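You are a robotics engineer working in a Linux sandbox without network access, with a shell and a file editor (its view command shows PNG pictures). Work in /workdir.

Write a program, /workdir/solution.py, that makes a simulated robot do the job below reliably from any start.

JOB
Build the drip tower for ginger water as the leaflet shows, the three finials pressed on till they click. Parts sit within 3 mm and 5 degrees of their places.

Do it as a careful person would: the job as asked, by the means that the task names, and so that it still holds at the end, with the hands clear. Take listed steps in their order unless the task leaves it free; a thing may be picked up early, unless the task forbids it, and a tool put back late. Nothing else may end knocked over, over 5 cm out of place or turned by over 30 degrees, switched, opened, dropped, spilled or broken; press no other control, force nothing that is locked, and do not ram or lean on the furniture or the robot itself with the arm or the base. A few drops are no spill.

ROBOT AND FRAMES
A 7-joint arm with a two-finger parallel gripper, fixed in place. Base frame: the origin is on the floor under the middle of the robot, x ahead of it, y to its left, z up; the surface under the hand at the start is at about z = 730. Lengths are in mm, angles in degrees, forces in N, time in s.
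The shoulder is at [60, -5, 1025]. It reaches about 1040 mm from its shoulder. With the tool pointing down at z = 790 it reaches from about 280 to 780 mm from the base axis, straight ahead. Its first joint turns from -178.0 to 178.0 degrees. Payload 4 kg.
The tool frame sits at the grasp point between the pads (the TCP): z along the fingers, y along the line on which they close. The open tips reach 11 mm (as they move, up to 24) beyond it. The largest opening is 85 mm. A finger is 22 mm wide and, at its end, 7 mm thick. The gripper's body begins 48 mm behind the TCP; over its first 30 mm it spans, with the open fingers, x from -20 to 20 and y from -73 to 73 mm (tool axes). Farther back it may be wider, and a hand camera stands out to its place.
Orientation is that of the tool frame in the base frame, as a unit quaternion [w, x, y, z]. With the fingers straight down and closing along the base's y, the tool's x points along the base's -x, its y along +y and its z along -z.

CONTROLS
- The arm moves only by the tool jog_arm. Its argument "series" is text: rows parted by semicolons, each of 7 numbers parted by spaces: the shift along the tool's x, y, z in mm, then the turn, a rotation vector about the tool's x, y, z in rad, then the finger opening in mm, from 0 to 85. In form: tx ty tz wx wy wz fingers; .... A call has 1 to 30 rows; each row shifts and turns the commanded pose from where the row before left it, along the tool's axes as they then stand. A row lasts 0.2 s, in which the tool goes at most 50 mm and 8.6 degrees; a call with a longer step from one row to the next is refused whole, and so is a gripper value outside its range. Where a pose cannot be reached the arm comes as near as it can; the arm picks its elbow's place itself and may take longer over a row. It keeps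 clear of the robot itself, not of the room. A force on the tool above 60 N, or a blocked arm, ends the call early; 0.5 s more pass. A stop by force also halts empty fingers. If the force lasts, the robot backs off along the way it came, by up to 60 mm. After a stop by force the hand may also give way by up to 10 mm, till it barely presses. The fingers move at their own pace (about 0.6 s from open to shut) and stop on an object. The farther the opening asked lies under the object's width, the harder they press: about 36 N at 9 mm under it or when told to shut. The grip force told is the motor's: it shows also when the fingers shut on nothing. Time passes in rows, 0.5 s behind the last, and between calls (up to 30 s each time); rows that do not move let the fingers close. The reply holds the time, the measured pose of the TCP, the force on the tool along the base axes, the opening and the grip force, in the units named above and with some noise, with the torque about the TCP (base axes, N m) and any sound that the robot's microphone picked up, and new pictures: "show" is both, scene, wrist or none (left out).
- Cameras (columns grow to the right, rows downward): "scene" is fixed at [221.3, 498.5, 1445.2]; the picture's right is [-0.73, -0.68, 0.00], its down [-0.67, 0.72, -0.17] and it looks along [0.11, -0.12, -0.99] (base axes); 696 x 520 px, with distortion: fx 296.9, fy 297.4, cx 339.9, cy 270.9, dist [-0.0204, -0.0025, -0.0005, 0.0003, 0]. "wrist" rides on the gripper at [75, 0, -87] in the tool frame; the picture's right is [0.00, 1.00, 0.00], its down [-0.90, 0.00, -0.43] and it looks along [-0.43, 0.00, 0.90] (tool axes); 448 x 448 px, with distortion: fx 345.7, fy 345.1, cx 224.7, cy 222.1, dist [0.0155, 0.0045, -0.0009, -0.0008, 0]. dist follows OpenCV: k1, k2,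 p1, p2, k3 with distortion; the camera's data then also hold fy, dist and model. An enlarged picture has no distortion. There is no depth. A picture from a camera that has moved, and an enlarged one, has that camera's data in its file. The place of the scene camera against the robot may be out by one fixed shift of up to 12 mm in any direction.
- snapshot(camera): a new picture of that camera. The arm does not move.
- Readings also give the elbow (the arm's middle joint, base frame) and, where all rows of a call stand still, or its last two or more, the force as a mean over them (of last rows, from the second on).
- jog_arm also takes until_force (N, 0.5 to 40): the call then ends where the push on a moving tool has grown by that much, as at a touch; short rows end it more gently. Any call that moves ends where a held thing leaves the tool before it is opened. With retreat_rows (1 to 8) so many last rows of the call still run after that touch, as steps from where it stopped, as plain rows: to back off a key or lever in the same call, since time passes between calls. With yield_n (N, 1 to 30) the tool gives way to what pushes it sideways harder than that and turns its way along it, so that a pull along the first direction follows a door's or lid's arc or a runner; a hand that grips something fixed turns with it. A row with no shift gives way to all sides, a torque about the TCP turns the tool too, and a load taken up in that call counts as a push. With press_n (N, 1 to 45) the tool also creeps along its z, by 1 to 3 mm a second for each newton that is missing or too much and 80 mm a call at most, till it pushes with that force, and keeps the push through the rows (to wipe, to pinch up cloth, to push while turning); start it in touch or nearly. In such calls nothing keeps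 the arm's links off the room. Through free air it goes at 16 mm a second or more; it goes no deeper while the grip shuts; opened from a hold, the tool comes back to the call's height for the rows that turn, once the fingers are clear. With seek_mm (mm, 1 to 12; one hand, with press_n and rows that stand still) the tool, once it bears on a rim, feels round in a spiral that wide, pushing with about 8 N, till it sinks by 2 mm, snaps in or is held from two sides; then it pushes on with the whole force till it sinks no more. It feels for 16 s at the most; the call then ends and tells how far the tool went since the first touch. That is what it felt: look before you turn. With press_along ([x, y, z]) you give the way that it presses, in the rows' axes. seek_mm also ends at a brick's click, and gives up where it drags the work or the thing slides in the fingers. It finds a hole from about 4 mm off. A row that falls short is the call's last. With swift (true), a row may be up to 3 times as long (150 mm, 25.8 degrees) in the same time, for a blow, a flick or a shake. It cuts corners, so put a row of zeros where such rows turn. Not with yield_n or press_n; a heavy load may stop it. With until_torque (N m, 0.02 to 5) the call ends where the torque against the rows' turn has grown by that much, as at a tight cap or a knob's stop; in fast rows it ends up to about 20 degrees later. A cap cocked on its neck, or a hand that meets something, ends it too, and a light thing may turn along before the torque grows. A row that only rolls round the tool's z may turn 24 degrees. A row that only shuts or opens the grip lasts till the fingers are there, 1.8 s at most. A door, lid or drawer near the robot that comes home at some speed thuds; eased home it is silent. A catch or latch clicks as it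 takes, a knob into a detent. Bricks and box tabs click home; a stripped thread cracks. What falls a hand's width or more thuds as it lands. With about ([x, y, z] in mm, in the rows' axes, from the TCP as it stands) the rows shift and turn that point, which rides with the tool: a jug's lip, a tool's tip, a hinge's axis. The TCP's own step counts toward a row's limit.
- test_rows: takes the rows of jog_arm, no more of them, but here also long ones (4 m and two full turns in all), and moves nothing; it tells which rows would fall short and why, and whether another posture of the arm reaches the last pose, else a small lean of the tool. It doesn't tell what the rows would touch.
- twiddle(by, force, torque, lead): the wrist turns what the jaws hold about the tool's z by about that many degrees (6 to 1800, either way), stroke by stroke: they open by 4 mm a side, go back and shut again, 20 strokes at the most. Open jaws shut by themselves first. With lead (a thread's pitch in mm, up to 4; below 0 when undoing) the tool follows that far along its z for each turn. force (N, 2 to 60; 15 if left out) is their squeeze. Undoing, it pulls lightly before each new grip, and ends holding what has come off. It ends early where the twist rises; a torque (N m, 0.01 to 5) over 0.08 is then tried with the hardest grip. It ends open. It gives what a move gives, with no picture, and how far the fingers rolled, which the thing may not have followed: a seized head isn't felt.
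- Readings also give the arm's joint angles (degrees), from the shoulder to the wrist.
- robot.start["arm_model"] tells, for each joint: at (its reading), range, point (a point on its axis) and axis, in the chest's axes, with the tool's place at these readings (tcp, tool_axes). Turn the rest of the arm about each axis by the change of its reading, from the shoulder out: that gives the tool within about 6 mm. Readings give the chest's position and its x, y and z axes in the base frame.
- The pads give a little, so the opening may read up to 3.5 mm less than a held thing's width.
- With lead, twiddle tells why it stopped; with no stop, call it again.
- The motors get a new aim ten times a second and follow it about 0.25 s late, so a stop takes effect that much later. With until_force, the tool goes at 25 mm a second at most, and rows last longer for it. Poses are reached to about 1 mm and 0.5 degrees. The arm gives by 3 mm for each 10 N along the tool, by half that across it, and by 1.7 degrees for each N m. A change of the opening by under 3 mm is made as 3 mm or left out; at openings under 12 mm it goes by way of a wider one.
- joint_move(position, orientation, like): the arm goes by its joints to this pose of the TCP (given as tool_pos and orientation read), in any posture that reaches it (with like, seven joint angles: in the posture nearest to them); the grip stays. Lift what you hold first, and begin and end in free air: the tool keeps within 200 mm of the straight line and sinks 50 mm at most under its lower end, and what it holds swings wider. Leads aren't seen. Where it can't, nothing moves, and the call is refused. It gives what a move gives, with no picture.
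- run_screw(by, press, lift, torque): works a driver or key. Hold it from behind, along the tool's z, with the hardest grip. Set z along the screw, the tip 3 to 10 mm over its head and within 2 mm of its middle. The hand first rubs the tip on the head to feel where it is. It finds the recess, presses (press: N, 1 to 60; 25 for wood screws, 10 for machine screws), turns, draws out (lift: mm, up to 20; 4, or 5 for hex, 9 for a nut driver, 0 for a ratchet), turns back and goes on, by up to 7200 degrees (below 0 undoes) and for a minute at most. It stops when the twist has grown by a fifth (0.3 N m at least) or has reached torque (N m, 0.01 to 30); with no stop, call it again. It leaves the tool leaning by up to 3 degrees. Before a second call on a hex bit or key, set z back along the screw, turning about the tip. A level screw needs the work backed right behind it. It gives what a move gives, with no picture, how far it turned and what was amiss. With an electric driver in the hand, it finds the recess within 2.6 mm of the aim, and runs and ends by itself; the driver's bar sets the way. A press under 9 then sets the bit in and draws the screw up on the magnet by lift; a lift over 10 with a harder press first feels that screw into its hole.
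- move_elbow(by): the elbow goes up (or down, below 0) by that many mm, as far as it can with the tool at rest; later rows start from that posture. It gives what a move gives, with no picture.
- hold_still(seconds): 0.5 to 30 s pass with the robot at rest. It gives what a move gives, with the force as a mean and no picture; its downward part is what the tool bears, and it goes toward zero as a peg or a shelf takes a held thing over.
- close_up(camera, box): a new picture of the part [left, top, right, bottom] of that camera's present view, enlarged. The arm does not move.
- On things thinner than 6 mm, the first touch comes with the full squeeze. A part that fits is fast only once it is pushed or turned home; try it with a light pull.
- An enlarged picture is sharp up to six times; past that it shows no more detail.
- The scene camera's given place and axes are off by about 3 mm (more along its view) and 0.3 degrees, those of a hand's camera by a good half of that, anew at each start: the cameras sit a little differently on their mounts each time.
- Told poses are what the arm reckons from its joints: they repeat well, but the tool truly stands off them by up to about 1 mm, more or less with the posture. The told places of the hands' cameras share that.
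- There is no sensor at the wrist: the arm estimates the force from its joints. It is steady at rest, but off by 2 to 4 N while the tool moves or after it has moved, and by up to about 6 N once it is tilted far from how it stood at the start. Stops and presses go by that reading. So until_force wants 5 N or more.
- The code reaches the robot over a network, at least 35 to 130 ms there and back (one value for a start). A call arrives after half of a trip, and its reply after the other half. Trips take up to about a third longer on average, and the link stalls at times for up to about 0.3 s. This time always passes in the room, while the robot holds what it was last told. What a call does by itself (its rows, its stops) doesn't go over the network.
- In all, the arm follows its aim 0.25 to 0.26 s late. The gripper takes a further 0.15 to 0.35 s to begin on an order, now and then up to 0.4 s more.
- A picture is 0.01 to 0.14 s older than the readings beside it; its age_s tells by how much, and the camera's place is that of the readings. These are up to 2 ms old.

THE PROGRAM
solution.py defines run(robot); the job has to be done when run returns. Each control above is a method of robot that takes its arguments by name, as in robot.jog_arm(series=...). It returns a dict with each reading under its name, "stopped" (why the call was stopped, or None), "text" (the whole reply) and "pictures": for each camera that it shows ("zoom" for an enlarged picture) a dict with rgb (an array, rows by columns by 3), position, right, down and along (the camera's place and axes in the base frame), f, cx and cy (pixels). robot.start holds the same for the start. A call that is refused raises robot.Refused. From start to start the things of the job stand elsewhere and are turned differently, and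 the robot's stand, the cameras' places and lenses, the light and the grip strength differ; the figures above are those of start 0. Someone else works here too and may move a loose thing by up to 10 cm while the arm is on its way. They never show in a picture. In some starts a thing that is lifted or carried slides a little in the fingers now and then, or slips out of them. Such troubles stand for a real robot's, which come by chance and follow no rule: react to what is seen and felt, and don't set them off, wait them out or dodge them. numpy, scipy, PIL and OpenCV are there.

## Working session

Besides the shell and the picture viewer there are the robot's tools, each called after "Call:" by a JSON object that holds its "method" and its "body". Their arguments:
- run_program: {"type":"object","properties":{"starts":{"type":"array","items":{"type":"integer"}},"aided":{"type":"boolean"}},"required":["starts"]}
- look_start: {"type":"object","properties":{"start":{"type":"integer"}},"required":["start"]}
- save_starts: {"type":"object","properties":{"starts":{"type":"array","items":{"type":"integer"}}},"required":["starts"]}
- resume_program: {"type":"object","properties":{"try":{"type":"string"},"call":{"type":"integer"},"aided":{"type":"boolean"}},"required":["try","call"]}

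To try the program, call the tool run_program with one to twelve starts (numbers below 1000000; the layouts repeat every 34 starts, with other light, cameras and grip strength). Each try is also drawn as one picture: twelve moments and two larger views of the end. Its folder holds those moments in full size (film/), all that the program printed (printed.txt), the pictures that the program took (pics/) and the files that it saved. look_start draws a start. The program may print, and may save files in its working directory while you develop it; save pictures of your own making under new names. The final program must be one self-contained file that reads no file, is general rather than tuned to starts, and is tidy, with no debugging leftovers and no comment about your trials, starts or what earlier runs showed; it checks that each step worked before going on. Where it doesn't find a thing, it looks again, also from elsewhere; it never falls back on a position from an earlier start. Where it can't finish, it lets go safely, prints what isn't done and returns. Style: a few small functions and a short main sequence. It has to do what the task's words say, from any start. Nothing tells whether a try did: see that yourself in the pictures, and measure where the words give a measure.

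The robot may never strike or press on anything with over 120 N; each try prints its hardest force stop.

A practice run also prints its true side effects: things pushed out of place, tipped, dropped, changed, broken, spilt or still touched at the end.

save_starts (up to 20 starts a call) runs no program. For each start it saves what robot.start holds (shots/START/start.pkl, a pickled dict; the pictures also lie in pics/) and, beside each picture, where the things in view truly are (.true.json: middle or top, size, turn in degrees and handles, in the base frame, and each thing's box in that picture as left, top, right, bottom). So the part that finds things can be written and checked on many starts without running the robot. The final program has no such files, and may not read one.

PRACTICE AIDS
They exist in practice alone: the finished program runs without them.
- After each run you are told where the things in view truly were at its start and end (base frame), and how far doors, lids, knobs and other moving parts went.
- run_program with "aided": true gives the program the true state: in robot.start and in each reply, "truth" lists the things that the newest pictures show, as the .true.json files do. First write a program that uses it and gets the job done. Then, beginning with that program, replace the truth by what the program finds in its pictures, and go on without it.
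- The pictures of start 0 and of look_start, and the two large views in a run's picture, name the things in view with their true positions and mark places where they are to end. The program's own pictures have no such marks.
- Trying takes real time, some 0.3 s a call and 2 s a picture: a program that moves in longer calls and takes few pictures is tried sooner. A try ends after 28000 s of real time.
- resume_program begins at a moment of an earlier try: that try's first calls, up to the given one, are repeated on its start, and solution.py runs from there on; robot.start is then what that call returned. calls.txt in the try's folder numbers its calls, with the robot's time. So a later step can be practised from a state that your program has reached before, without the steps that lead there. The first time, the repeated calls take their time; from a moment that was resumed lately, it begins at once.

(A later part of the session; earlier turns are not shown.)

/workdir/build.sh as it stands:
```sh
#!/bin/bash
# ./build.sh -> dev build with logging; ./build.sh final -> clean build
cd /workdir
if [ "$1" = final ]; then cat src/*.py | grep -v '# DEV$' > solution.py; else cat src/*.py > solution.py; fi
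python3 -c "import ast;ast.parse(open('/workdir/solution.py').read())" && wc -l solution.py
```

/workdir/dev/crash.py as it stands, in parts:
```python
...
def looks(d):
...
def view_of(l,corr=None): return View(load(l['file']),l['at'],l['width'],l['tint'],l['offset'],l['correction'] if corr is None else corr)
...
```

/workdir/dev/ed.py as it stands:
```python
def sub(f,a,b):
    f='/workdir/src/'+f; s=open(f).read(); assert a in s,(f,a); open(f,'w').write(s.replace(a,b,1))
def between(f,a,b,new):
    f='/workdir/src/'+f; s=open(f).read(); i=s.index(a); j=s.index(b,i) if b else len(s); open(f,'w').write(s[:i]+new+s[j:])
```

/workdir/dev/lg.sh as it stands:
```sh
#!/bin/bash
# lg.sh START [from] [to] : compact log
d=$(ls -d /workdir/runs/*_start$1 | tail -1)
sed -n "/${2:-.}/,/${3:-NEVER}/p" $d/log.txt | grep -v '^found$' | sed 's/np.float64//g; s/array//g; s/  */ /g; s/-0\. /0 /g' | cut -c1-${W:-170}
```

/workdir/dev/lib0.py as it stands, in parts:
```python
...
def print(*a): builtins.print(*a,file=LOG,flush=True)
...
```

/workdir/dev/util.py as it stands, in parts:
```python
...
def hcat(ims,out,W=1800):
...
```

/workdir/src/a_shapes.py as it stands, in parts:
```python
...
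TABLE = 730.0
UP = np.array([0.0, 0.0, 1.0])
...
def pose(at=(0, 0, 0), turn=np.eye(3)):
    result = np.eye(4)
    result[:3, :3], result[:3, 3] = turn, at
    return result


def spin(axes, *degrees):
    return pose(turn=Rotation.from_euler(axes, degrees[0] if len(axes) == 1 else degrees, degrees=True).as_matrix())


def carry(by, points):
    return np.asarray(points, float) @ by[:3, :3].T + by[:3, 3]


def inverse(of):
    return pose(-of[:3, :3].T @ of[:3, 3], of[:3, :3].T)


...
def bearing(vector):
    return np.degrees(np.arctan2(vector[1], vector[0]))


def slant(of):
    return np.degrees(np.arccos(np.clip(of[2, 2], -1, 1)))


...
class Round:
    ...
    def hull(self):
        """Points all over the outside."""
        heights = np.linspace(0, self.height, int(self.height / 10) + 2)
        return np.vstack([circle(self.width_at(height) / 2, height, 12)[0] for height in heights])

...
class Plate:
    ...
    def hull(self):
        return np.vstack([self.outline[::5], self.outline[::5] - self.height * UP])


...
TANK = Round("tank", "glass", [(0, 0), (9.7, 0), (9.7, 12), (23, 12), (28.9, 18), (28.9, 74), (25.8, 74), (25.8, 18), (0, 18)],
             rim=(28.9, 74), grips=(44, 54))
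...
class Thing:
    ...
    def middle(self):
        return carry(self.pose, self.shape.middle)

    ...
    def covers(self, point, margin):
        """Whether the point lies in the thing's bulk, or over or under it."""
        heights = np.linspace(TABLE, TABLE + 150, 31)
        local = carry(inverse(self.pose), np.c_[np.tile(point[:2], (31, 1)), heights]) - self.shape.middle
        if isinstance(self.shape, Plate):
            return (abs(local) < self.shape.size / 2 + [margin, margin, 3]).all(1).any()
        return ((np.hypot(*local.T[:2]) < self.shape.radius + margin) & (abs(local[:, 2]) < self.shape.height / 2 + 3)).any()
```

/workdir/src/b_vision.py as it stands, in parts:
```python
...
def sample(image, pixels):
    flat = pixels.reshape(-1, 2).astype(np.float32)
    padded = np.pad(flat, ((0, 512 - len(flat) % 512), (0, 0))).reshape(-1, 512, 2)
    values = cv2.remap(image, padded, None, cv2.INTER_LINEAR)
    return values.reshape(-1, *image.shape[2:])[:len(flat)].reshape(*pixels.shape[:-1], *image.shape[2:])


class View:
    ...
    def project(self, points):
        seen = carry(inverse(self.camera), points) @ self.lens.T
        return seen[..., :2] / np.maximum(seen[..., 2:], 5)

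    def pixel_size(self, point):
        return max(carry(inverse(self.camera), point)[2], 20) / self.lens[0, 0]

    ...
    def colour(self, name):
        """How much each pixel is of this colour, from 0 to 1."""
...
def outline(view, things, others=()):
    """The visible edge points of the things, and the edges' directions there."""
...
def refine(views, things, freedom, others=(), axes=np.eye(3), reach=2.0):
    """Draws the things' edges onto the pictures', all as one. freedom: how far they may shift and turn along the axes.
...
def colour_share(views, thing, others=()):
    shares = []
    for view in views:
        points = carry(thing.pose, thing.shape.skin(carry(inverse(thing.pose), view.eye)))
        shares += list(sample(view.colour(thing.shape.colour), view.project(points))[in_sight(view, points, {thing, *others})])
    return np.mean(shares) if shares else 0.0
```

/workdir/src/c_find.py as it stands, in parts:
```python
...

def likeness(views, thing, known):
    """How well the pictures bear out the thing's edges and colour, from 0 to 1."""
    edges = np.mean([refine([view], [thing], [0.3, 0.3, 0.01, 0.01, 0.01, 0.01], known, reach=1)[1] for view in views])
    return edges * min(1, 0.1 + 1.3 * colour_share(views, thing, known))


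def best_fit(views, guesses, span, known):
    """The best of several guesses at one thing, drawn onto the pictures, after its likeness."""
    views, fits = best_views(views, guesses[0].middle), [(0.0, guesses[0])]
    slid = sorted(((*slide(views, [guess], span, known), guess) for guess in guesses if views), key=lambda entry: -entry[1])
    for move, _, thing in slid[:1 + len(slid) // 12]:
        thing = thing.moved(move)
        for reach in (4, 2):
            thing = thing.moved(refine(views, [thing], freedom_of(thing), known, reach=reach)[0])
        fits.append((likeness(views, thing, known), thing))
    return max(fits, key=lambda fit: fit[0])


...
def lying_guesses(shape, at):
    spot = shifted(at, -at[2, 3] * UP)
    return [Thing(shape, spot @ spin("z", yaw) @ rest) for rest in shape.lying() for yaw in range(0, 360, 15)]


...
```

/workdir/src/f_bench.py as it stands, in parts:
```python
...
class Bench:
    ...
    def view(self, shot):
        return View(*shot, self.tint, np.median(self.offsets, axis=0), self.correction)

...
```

Call:
{"method": "run_program", "body": {"starts": [8,17,26,2,3,4]}}

```text
start 8: the program ran to its end; ended at 1227 s after 772 calls; force stops 0; side effects: none; picture: runs/027_start8/film.png
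truly, at the start (base frame, mm): tower base middle [515.0, 312.0, 741.0], turned 31.0 degrees; pale post middle [178.0, 524.0, 811.0], turned -43.0 degrees; dark post middle [220.0, 569.0, 814.0], turned -43.0 degrees; pale post middle [215.0, 490.0, 811.0], turned -43.0 degrees; dark post middle [257.0, 535.0, 814.0], turned -43.0 degrees; pale post middle [252.0, 456.0, 811.0], turned -43.0 degrees; dark post middle [294.0, 501.0, 814.0], turned -43.0 degrees; tower deck middle [398.0, 718.0, 742.0], turned 84.0 degrees; tower deck middle [487.0, 546.0, 748.0], turned -147.0 degrees; ginger basket middle [714.0, -54.0, 747.0], turned 166.0 degrees; cumin basket middle [803.0, -9.0, 743.0], turned 10.0 degrees; lemon peel basket middle [835.0, 293.0, 743.0], turned 92.0 degrees; carafe middle [759.0, 112.0, 761.0], turned 119.0 degrees; drip funnel middle [202.0, 347.0, 758.0], turned 119.0 degrees; filter disc middle [711.0, 268.0, 738.0], turned -136.0 degrees; drip valve middle [651.0, 428.0, 754.0], turned 164.0 degrees
truly, at the end (base frame, mm): tower base middle [515.0, 312.0, 741.0], turned 31.0 degrees; pale post middle [492.0, 351.0, 799.0], turned -87.0 degrees; dark post middle [493.0, 351.0, 921.0], turned -101.0 degrees; pale post middle [495.0, 247.0, 799.0], turned -101.0 degrees; dark post middle [495.0, 247.0, 921.0], turned -101.0 degrees; tower deck middle [517.0, 313.0, 977.0], turned 31.0 degrees; tower deck middle [515.0, 312.0, 843.0], turned 31.0 degrees; ginger basket middle [523.0, 299.0, 888.0], turned -163.0 degrees; cumin basket middle [524.0, 300.0, 912.0], turned 41.0 degrees; carafe middle [524.0, 300.0, 779.0], turned 135.0 degrees; drip funnel middle [523.0, 299.0, 849.0], turned 75.0 degrees; drip valve middle [524.0, 300.0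, 979.0], turned 165.0 degrees; water tank middle [524.0, 300.0, 1026.0], turned 144.0 degrees; tank lid middle [524.0, 300.0, 1071.0], turned -138.0 degrees; finial middle [495.0, 247.0, 994.0], turned 26.0 degrees; finial middle [584.0, 301.0, 994.0], turned -60.0 degrees
Trouble: the finial slipped out of the fingers.
The drip tower is built.

start 17: the program ran to its end; ended at 1176 s after 729 calls; force stops 0; side effects: none; picture: runs/027_start17/film.png
truly, at the start (base frame, mm): tower base middle [809.0, 94.0, 741.0], turned -142.0 degrees; pale post middle [179.0, 393.0, 811.0], turned -44.0 degrees; dark post middle [222.0, 438.0, 814.0], turned -44.0 degrees; pale post middle [214.0, 358.0, 811.0], turned -44.0 degrees; dark post middle [258.0, 403.0, 814.0], turned -44.0 degrees; pale post middle [250.0, 323.0, 811.0], turned -44.0 degrees; dark post middle [294.0, 368.0, 814.0], turned -44.0 degrees; tower deck middle [276.0, 598.0, 743.0], turned -57.0 degrees; tower deck middle [448.0, 439.0, 748.0], turned 50.0 degrees; ginger basket middle [643.0, 30.0, 747.0], turned 140.0 degrees; cumin basket middle [440.0, 128.0, 743.0], turned -141.0 degrees; lemon peel basket middle [822.0, -99.0, 743.0], turned -170.0 degrees; carafe middle [319.0, 154.0, 761.0], turned -63.0 degrees; drip funnel middle [133.0, 448.0, 758.0], turned 45.0 degrees; filter disc middle [688.0, -125.0, 738.0], turned -69.0 degrees; drip valve middle [608.0, 298.0, 754.0], turned -145.0 degrees
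truly, at the end (base frame, mm): tower base middle [809.0, 94.0, 741.0], turned -142.0 degrees; pale post middle [741.0, 98.0, 799.0], turned -112.0 degrees; dark post middle [741.0, 98.0, 921.0], turned -111.0 degrees; pale post middle [823.0, 162.0, 799.0], turned -112.0 degrees; dark post middle [822.0, 162.0, 921.0], turned -127.0 degrees; tower deck middle [809.0, 94.0, 843.0], turned -143.0 degrees; tower deck middle [809.0, 94.0, 977.0], turned -143.0 degrees; ginger basket middle [800.0, 106.0, 888.0], turned 147.0 degrees; cumin basket middle [800.0, 106.0, 912.0], turned 166.0 degrees; lemon peel basket middle [800.0, 106.0, 932.0], turned -162.0 degrees; carafe middle [800.0, 106.0, 779.0], turned -161.0 degrees; drip funnel middle [800.0, 106.0, 849.0], turned -7.0 degrees; drip valve middle [800.0, 106.0, 979.0], turned -151.0 degrees; water tank middle [800.0, 106.0, 1026.0], turned -120.0 degrees; tank lid middle [800.0, 106.0, 1071.0], turned -84.0 degrees; finial middle [822.0, 162.0, 994.0], turned -154.0 degrees
Trouble: the valve is not where it was.
The drip tower is built.

start 26: the program ran to its end; ended at 1170 s after 731 calls; force stops 0; side effects: none; picture: runs/027_start26/film.png
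truly, at the start (base frame, mm): tower base middle [456.0, 253.0, 741.0], turned -134.0 degrees; pale post middle [164.0, 369.0, 811.0], turned -47.0 degrees; dark post middle [209.0, 412.0, 814.0], turned -47.0 degrees; pale post middle [198.0, 333.0, 811.0], turned -47.0 degrees; dark post middle [243.0, 376.0, 814.0], turned -47.0 degrees; pale post middle [233.0, 297.0, 811.0], turned -47.0 degrees; dark post middle [278.0, 339.0, 814.0], turned -47.0 degrees; tower deck middle [77.0, 494.0, 736.0], turned 33.0 degrees; tower deck middle [337.0, 618.0, 748.0], turned -45.0 degrees; ginger basket middle [549.0, 24.0, 747.0], turned -50.0 degrees; cumin basket middle [450.0, 14.0, 743.0], turned -140.0 degrees; lemon peel basket middle [674.0, -42.0, 743.0], turned -10.0 degrees; carafe middle [644.0, -145.0, 761.0], turned 53.0 degrees; drip funnel middle [394.0, 107.0, 758.0], turned -35.0 degrees; filter disc middle [803.0, -130.0, 738.0], turned -70.0 degrees; drip valve middle [184.0, 257.0, 749.0], turned 72.0 degrees
truly, at the end (base frame, mm): tower base middle [456.0, 253.0, 741.0], turned -134.0 degrees; pale post middle [460.0, 321.0, 799.0], turned -90.0 degrees; dark post middle [460.0, 322.0, 921.0], turned -90.0 degrees; pale post middle [388.0, 246.0, 799.0], turned -75.0 degrees; dark post middle [388.0, 246.0, 921.0], turned -75.0 degrees; tower deck middle [457.0, 252.0, 843.0], turned -133.0 degrees; tower deck middle [457.0, 252.0, 977.0], turned -134.0 degrees; ginger basket middle [446.0, 263.0, 888.0], turned -19.0 degrees; cumin basket middle [446.0, 263.0, 912.0], turned -108.0 degrees; lemon peel basket middle [446.0, 263.0, 932.0], turned 21.0 degrees; carafe middle [445.0, 263.0, 779.0], turned 173.0 degrees; drip funnel middle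 [446.0, 262.0, 849.0], turned -18.0 degrees; drip valve middle [446.0, 263.0, 979.0], turned -136.0 degrees; water tank middle [446.0, 263.0, 1026.0], turned 77.0 degrees; tank lid middle [445.0, 263.0, 1071.0], turned 52.0 degrees; finial middle [489.0, 221.0, 994.0], turned -55.0 degrees
Trouble: the carafe is not where it was.
The drip tower is built.

start 2: the program ran to its end; ended at 920 s after 635 calls; force stops 0; side effects: none; picture: runs/027_start2/film.png
truly, at the start (base frame, mm): tower base middle [591.0, 328.0, 741.0], turned 43.0 degrees; pale post middle [186.0, 440.0, 811.0], turned -49.0 degrees; dark post middle [232.0, 481.0, 814.0], turned -49.0 degrees; pale post middle [219.0, 402.0, 811.0], turned -49.0 degrees; dark post middle [265.0, 443.0, 814.0], turned -49.0 degrees; pale post middle [252.0, 365.0, 811.0], turned -49.0 degrees; dark post middle [299.0, 406.0, 814.0], turned -49.0 degrees; tower deck middle [327.0, 633.0, 748.0], turned 117.0 degrees; tower deck middle [473.0, 481.0, 748.0], turned 28.0 degrees; ginger basket middle [633.0, -85.0, 747.0], turned -103.0 degrees; cumin basket middle [569.0, 57.0, 743.0], turned -126.0 degrees; lemon peel basket middle [557.0, 160.0, 743.0], turned 121.0 degrees; carafe middle [382.0, 226.0, 761.0], turned -34.0 degrees; drip funnel middle [204.0, 309.0, 758.0], turned 149.0 degrees; filter disc middle [731.0, 113.0, 738.0], turned 16.0 degrees; drip valve middle [430.0, 329.0, 754.0], turned -52.0 degrees
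truly, at the end (base frame, mm): tower base middle [591.0, 328.0, 741.0], turned 43.0 degrees; pale post middle [561.0, 361.0, 799.0], turned -92.0 degrees; dark post middle [561.0, 361.0, 921.0], turned -93.0 degrees; dark post middle [584.0, 260.0, 921.0], turned -111.0 degrees; dark post middle [661.0, 331.0, 921.0], turned -80.0 degrees; tower deck middle [592.0, 329.0, 977.0], turned 43.0 degrees; tower deck middle [592.0, 329.0, 843.0], turned 43.0 degrees; ginger basket middle [601.0, 318.0, 888.0], turned -61.0 degrees; cumin basket middle [601.0, 318.0, 912.0], turned -98.0 degrees; lemon peel basket middle [602.0, 317.0, 932.0], turned 134.0 degrees; carafe middle [603.0, 318.0, 779.0], turned -36.0 degrees; drip funnel middle [602.0, 318.0, 849.0], turned 117.0 degrees; drip valve middle [602.0, 317.0, 979.0], turned -61.0 degrees; water tank middle [602.0, 317.0, 1026.0], turned -171.0 degrees; tank lid middle [601.0, 318.0, 1071.0], turned -105.0 degrees; finial middle [584.0, 260.0, 994.0], turned -85.0 degrees
The drip tower is built.

start 3: the program ran to its end; ended at 958 s after 651 calls; force stops 0; side effects: none; picture: runs/027_start3/film.png
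truly, at the start (base frame, mm): tower base middle [528.0, 287.0, 741.0], turned -45.0 degrees; pale post middle [201.0, 426.0, 811.0], turned -45.0 degrees; dark post middle [244.0, 470.0, 814.0], turned -45.0 degrees; pale post middle [236.0, 391.0, 811.0], turned -45.0 degrees; dark post middle [280.0, 435.0, 814.0], turned -45.0 degrees; pale post middle [272.0, 355.0, 811.0], turned -45.0 degrees; dark post middle [315.0, 400.0, 814.0], turned -45.0 degrees; tower deck middle [358.0, 641.0, 748.0], turned -106.0 degrees; tower deck middle [436.0, 493.0, 748.0], turned -53.0 degrees; ginger basket middle [421.0, 81.0, 747.0], turned -107.0 degrees; cumin basket middle [759.0, -62.0, 743.0], turned 134.0 degrees; lemon peel basket middle [656.0, 329.0, 743.0], turned 34.0 degrees; carafe middle [591.0, 151.0, 761.0], turned 132.0 degrees; drip funnel middle [585.0, 397.0, 758.0], turned -51.0 degrees; filter disc middle [651.0, -14.0, 738.0], turned 37.0 degrees; drip valve middle [428.0, 217.0, 754.0], turned 22.0 degrees
truly, at the end (base frame, mm): tower base middle [528.0, 287.0, 741.0], turned -45.0 degrees; dark post middle [560.0, 320.0, 921.0], turned -104.0 degrees; pale post middle [460.0, 292.0, 799.0], turned -104.0 degrees; dark post middle [460.0, 292.0, 921.0], turned -104.0 degrees; tower deck middle [529.0, 288.0, 977.0], turned -45.0 degrees; tower deck middle [529.0, 287.0, 843.0], turned -45.0 degrees; ginger basket middle [518.0, 277.0, 888.0], turned -91.0 degrees; cumin basket middle [518.0, 278.0, 912.0], turned 164.0 degrees; carafe middle [518.0, 277.0, 779.0], turned 148.0 degrees; drip funnel middle [519.0, 277.0, 849.0], turned -51.0 degrees; drip valve middle [517.0, 277.0, 979.0], turned 143.0 degrees; water tank middle [517.0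, 277.0, 1027.0], turned -52.0 degrees; tank lid middle [518.0, 278.0, 1071.0], turned 13.0 degrees; finial middle [460.0, 292.0, 994.0], turned 48.0 degrees; finial middle [535.0, 219.0, 994.0], turned -118.0 degrees; finial middle [560.0, 320.0, 994.0], turned -171.0 degrees
The drip tower is built.

start 4: the program ran to its end; ended at 2413 s after 1386 calls; force stops 0; side effects: none; picture: runs/027_start4/film.png
truly, at the start (base frame, mm): tower base middle [457.0, 91.0, 741.0], turned -55.0 degrees; pale post middle [244.0, 333.0, 811.0], turned -47.0 degrees; dark post middle [290.0, 376.0, 814.0], turned -47.0 degrees; pale post middle [279.0, 297.0, 811.0], turned -47.0 degrees; dark post middle [324.0, 339.0, 814.0], turned -47.0 degrees; pale post middle [313.0, 260.0, 811.0], turned -47.0 degrees; dark post middle [358.0, 303.0, 814.0], turned -47.0 degrees; tower deck middle [140.0, 473.0, 736.0], turned 52.0 degrees; tower deck middle [562.0, 305.0, 736.0], turned -14.0 degrees; ginger basket middle [541.0, -35.0, 747.0], turned -34.0 degrees; cumin basket middle [940.0, -7.0, 743.0], turned -95.0 degrees; lemon peel basket middle [801.0, -72.0, 743.0], turned 163.0 degrees; carafe middle [826.0, 59.0, 761.0], turned -82.0 degrees; drip funnel middle [262.0, 174.0, 758.0], turned 34.0 degrees; filter disc middle [643.0, -102.0, 738.0], turned 160.0 degrees; drip valve middle [429.0, 599.0, 754.0], turned 65.0 degrees
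truly, at the end (base frame, mm): tower base middle [457.0, 91.0, 741.0], turned -55.0 degrees; pale post middle [495.0, 117.0, 799.0], turned -115.0 degrees; dark post middle [495.0, 117.0, 921.0], turned -116.0 degrees; pale post middle [391.0, 107.0, 799.0], turned -117.0 degrees; dark post middle [391.0, 108.0, 921.0], turned -116.0 degrees; tower deck middle [458.0, 91.0, 977.0], turned -54.0 degrees; tower deck middle [458.0, 91.0, 843.0], turned -55.0 degrees; ginger basket middle [445.0, 83.0, 888.0], turned 20.0 degrees; cumin basket middle [446.0, 83.0, 912.0], turned -74.0 degrees; lemon peel basket middle [446.0, 83.0, 932.0], turned 168.0 degrees; carafe middle [447.0, 82.0, 779.0], turned -104.0 degrees; drip funnel middle [445.0, 82.0, 849.0], turned 9.0 degrees; drip valve middle [446.0, 82.0, 979.0], turned 10.0 degrees; finial middle [452.0, 23.0, 994.0], turned -36.0 degrees; finial middle [391.0, 108.0, 994.0], turned -49.0 degrees; finial middle [495.0, 117.0, 994.0], turned 143.0 degrees
Trouble: the ginger basket slipped out of the fingers.
Trouble: no tank is to be seen.
Trouble: no tank is to be seen.
Trouble: no tank is to be seen.
Trouble: no tank is to be seen.
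Trouble: no tank is to be seen.
Trouble: no tank is to be seen.
Trouble: no tank is to be seen.
Trouble: no tank is to be seen.
Not done: the tank and the 1 parts after it are not in place.
```

```bash
cd /workdir/dev && ./lg.sh 4 | grep 'tank\|TROUBLE\|ring' | cut -c1-210 | head -24; ls ../runs/027_start4/film
```

```text
found ring 0.54 [671. 109. 730.]| carafe 0.51 [823. 62. 730.]| pale post 0.52 [244. 334. 750.]| pale post 0.54 [278. 297. 750.]| pale post 0.52 [312. 261. 750.]| filter d
 identify funnel [261.7 174.4 758. ] funnel 0.64 [262. 174. 758.] t0| cumin basket 0.02 [262. 174. 743.] t0| finial 0.02 [258. 179. 741.] t0| tank 0.31 [260. 175. 767.] t
 identify cumin basket [940.9 -4.3 743. ] cumin basket 0.73 [940. -5. 743.] t0| finial 0.24 [937. -14. 741.] t0| tank 0.33 [944. -4. 767.] t0|
 identify finial [676.5 201.2 741. ] finial 0.66 [677. 201. 741.] t0| tank 0.18 [678. 201. 767.] t0|
 identify tank [738. 8. 758.9] tank 0.15 [736. 8. 767.] t0| tank 0.42 [733. 14. 758.] t91|
 identify tank [638. 628. 758.9] tank 0.14 [653. 620. 767.] t0| tank 0.37 [647. 608. 758.] t97|
 identify tank [648. 628. 758.9] tank 0.16 [649. 622. 767.] t0| tank 0.23 [646. 610. 759.] t93|
TROUBLE the ginger basket slipped out of the fingers 500.1 [536.9 -28.9 930.4]
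 identify cumin basket [941.2 -4.3 743. ] cumin basket 0.73 [940. -5. 743.] t0| finial 0.28 [937. -14. 741.] t0| tank 0.36 [944. -4. 767.] t0|
 identify finial [677.2 201.3 741. ] finial 0.65 [677. 201. 741.] t0| tank 0.18 [678. 201. 767.] t0|
 identify tank [639.9 609. 767. ] tank 0.18 [628. 600. 767.] t0| tank 0.32 [625. 587. 759.] t95|
 identify tank [738. 8. 758.9] tank 0.15 [736. 8. 767.] t0| tank 0.41 [733. 14. 758.] t91|
 identify tank [382. 776. 758.9] tank 0.07 [383. 788. 767.] t0| tank 0.18 [363. 770. 764.] t43|
 identify tank [634. 628. 758.9] tank 0.13 [646. 622. 767.] t0| tank 0.24 [656. 614. 759.] t91|
== tank 1188.0
TROUBLE no tank is to be seen 1188.0 [ 444. 82.9 1085.7]
 identify tank [640.3 608.7 767. ] tank 0.15 [628. 601. 767.] t0| tank 0.30 [625. 588. 759.] t95|
 identify tank [744. 513.6 767. ] tank 0.15 [757. 526. 767.] t0| tank 0.22 [759. 529. 759.] t92|
 identify tank [738. 8. 758.9] tank 0.17 [736. 8. 767.] t0| tank 0.40 [733. 14. 758.] t91|
 identify tank [382. 776. 758.9] tank 0.08 [382. 789. 767.] t0| tank 0.19 [364. 769. 763.] t44|
 identify tank [634. 628. 758.9] tank 0.14 [646. 620. 767.] t0| tank 0.25 [653. 612. 759.] t93|
TROUBLE no tank is to be seen 1383.3 [ 339.9 60.2 1183.6]
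 identify tank [ 97.9 291.3 767. ] tank 0.13 [ 76. 277. 767.] t0| tank 0.40 [ 96. 270. 759.] t92|
 identify tank [736. 8. 758.9] tank 0.16 [736. 8. 767.] t0| tank 0.41 [733. 14. 758.] t91|
00_0s.png
01_54s.png
02_124s.png
03_235s.png
04_366s.png
05_563s.png
06_824s.png
07_1015s.png
08_1251s.png
09_1634s.png
10_2026s.png
11_2413s.png
```

View /workdir/runs/027_start4/film.png

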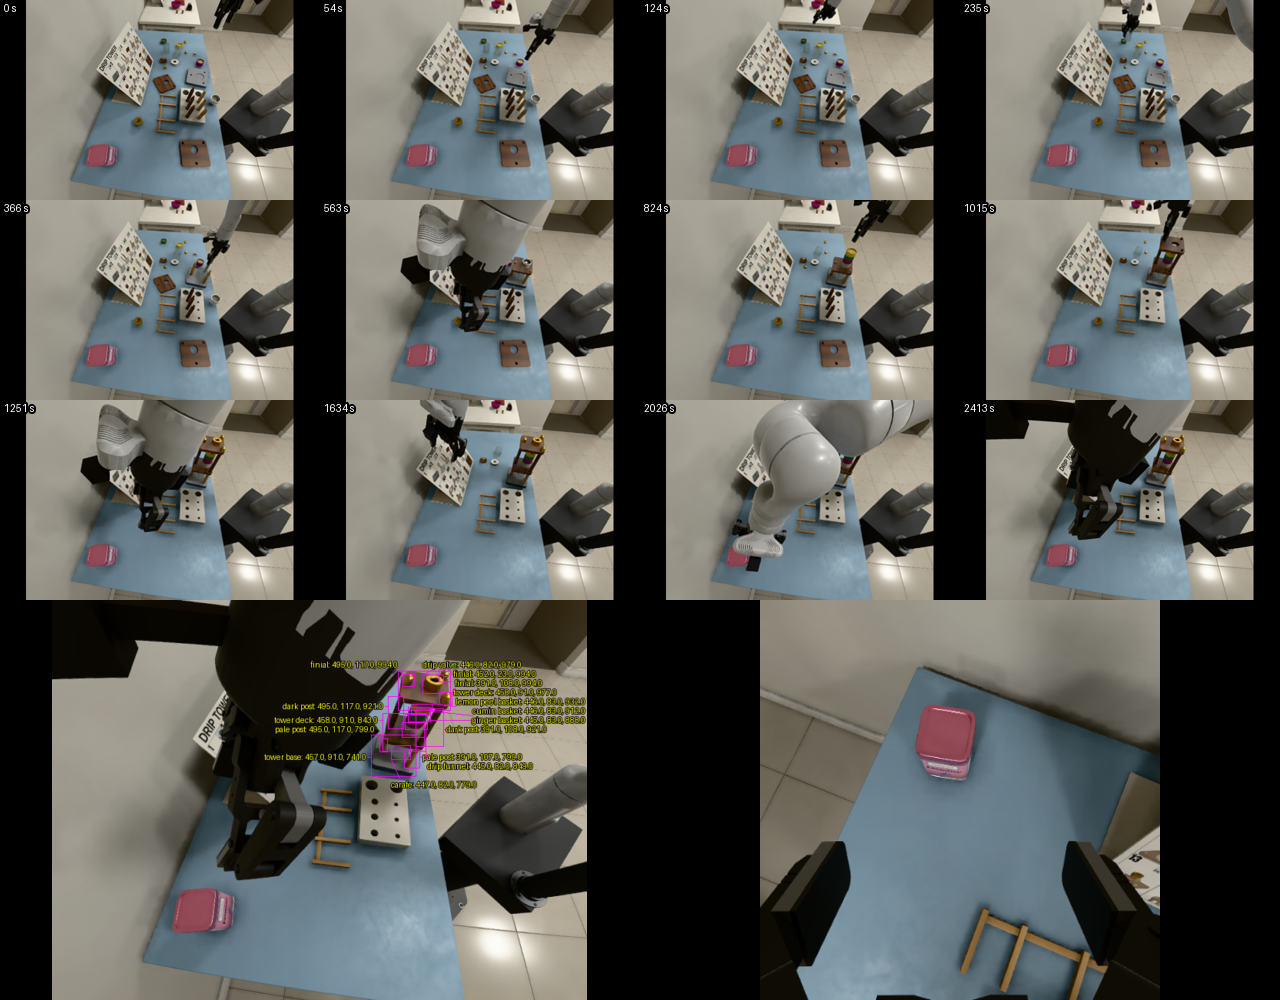

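```bash
cd /workdir/dev && cat > t23.py <<'P'
from crash import *
from PIL import ImageDraw
def contrast(view, thing, known):
    pts=carry(thing.pose, thing.shape.hull())
    m=np.zeros(view.free.shape,np.uint8); cv2.fillConvexPoly(m,cv2.convexHull(view.project(pts).astype(np.int32)),1)
    d=(distance_transform_edt(1-m)-distance_transform_edt(m))*view.pixel_size(thing.middle)
    free=view.free>0
    out=[]
    for layer in (view.colour(thing.shape.colour)*view.colour("no table"),view.colour("no table")):
        out+=[layer[(d<-4)&free].mean(), layer[(d>2)&(d<10)&free].mean()]
    return out
ims=[]; seen=set()
for d in ['/workdir/runs/027_start4','/workdir/runs/026_start8','/workdir/runs/027_start8']:
    L=[l for l in looks(d) if l['tag']=='identify']
    G={}
    for l in L: G.setdefault(tuple(l['extra'].middle.round(1)),[]).append(l)
    for k,ls in G.items():
        key=(d[-1],round(k[0]/40),round(k[1]/40))
        if key in seen or ls[0]['extra'].shape is not TANK: continue
        seen.add(key); ls=ls[:3]
        V=[view_of(l) for l in ls]; known=ls[0]['tower']+ls[0]['loose']; g=ls[0]['extra']
        sc,th=best_fit(V,lying_guesses(TANK,pose(g.middle) @ spin("z", bearing(g.pose[:, 2]))),20,known)
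        print(len(ims),d[-10:],th.middle.round(),'%.2f'%sc,np.round(np.mean([contrast(v,th,known) for v in V],0),2).tolist())
        v=V[0]; S=270; im=Image.fromarray((255*(v.rgb/255)**0.8).clip(0,255).astype('u1')).resize((S,S),Image.LANCZOS); D=ImageDraw.Draw(im); kk=S/v.rgb.shape[1]
        for x,y in (v.project(outline(v,[th])[0])[::2]+.5)*kk-.5: D.point([x,y],fill=(255,0,0))
        D.text((3,3),str(len(ims)),fill='red'); ims.append(im)
hcat(ims,'../v/a.png',1650)
P
python3 t23.py
```

```text
0 027_start4 [733.  14. 758.] 0.41 [0.8799999952316284, 0.14000000059604645, 0.8799999952316284, 0.14000000059604645]
1 027_start4 [647. 608. 758.] 0.37 [0.8799999952316284, 0.8100000023841858, 1.0, 0.8799999952316284]
2 027_start4 [625. 587. 759.] 0.32 [0.9100000262260437, 0.8100000023841858, 1.0, 0.9100000262260437]
3 027_start4 [363. 770. 764.] 0.18 [0.18000000715255737, 0.14000000059604645, 0.7200000286102295, 0.5400000214576721]
4 027_start4 [759. 529. 759.] 0.22 [0.9200000166893005, 0.9200000166893005, 1.0, 1.0]
5 027_start4 [ 96. 270. 759.] 0.40 [0.7799999713897705, 0.6399999856948853, 0.7799999713897705, 0.6499999761581421]
6 027_start4 [663. 608. 760.] 0.27 [0.9900000095367432, 0.9599999785423279, 1.0, 1.0]
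7 027_start4 [692. 558. 759.] 0.18 [0.949999988079071, 0.9700000286102295, 1.0, 1.0]
8 027_start4 [385. 792. 764.] 0.09 [0.17000000178813934, 0.07000000029802322, 1.0, 0.6100000143051147]
9 027_start4 [365. 770. 764.] 0.19 [0.18000000715255737, 0.11999999731779099, 0.7200000286102295, 0.5099999904632568]
10 027_start4 [713. 545. 759.] 0.25 [0.9700000286102295, 0.949999988079071, 1.0, 1.0]
11 027_start4 [856. 296. 759.] 0.22 [0.8299999833106995, 0.699999988079071, 0.9399999976158142, 0.800000011920929]
12 027_start4 [735. 530. 759.] 0.23 [0.9100000262260437, 0.9599999785423279, 1.0, 1.0]
13 026_start8 [648. 125. 759.] 0.48 [0.8500000238418579, 0.03999999910593033, 0.8500000238418579, 0.03999999910593033]
14 026_start8 [660. 302. 764.] 0.23 [0.23999999463558197, 0.09000000357627869, 0.3799999952316284, 0.09000000357627869]
15 026_start8 [571. 725. 759.] 0.24 [0.28999999165534973, 0.3700000047683716, 0.44999998807907104, 0.4699999988079071]
16 026_start8 [608. 216. 763.] 0.22 [0.5400000214576721, 0.20000000298023224, 0.550000011920929, 0.20000000298023224]
```

View /workdir/v/a.png

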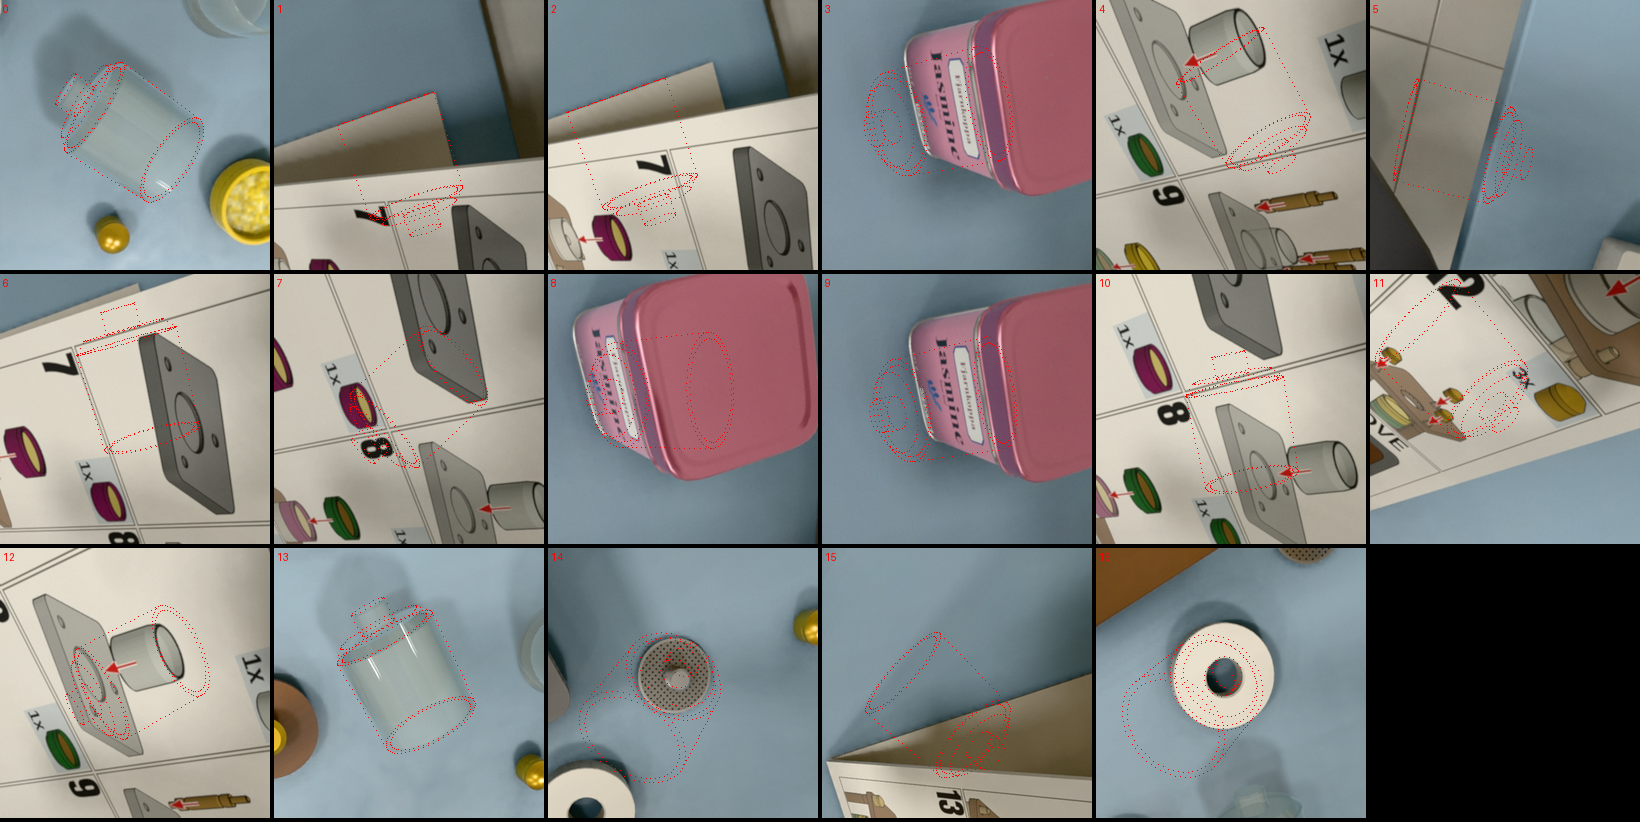

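```bash
cd /workdir/dev && python3 - <<'P'
from ed import *
between('c_find.py','def likeness','def best_fit','''def stands_out(view, thing):
    """How much less of the table shows within the thing's outline than just round it."""
    pixels = view.project(carry(thing.pose, thing.shape.hull()))
    border, middle = pixels[ConvexHull(pixels).vertices], pixels.mean(0)
    within, around = (sample(view.colour("no table"), middle + scale * (border - middle)).mean() for scale in (0.6, 1.2))
    return within - around


def likeness(views, thing, known):
    """How well the pictures bear out the thing's edges and colour, from 0 to about 1."""
    score = np.mean([refine([view], [thing], [0.3, 0.3, 0.01, 0.01, 0.01, 0.01], known, reach=1)[1] for view in views])
    if slant(thing.pose) > 15:
        score *= min(0.5 + np.mean([stands_out(view, thing) for view in views]), 1.3 if thing.shape.colour == "glass" else 1)
    return score * min(1, 0.1 + 1.3 * colour_share(views, thing, known))


''')
sub('a_shapes.py','''        heights = np.linspace(TABLE, TABLE + 150, 31)
        local = carry(inverse(self.pose), np.c_[np.tile(point[:2], (31, 1)), heights]) - self.shape.middle''','''        plumb = point * [1, 1, 0] + np.outer(TABLE + np.arange(0, 280, 5), UP)
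        local = carry(inverse(self.pose), plumb) - self.shape.middle''')
P
python3 t23.py | cut -c1-40 | paste - - - ; cd /workdir && ./build.sh
```

```text
0 027_start4 [733.  14. 758.] 0.48 [0.87	1 027_start4 [647. 608. 758.] 0.24 [0.87	2 027_start4 [625. 587. 759.] 0.21 [0.91
3 027_start4 [381. 789. 758.] 0.11 [0.20	4 027_start4 [759. 529. 759.] 0.11 [0.92	5 027_start4 [ 96. 270. 759.] 0.22 [0.77
6 027_start4 [663. 608. 760.] 0.13 [0.99	7 027_start4 [692. 558. 759.] 0.09 [0.94	8 027_start4 [385. 792. 764.] 0.09 [0.17
9 027_start4 [376. 787. 763.] 0.12 [0.20	10 027_start4 [713. 545. 759.] 0.13 [0.9	11 027_start4 [856. 296. 759.] 0.19 [0.8
12 027_start4 [735. 530. 759.] 0.11 [0.9	13 026_start8 [648. 125. 759.] 0.62 [0.8	14 026_start8 [660. 302. 764.] 0.18 [0.2
15 026_start8 [571. 725. 759.] 0.12 [0.2	16 026_start8 [621. 226. 763.] 0.21 [0.6	
1490 solution.py
```

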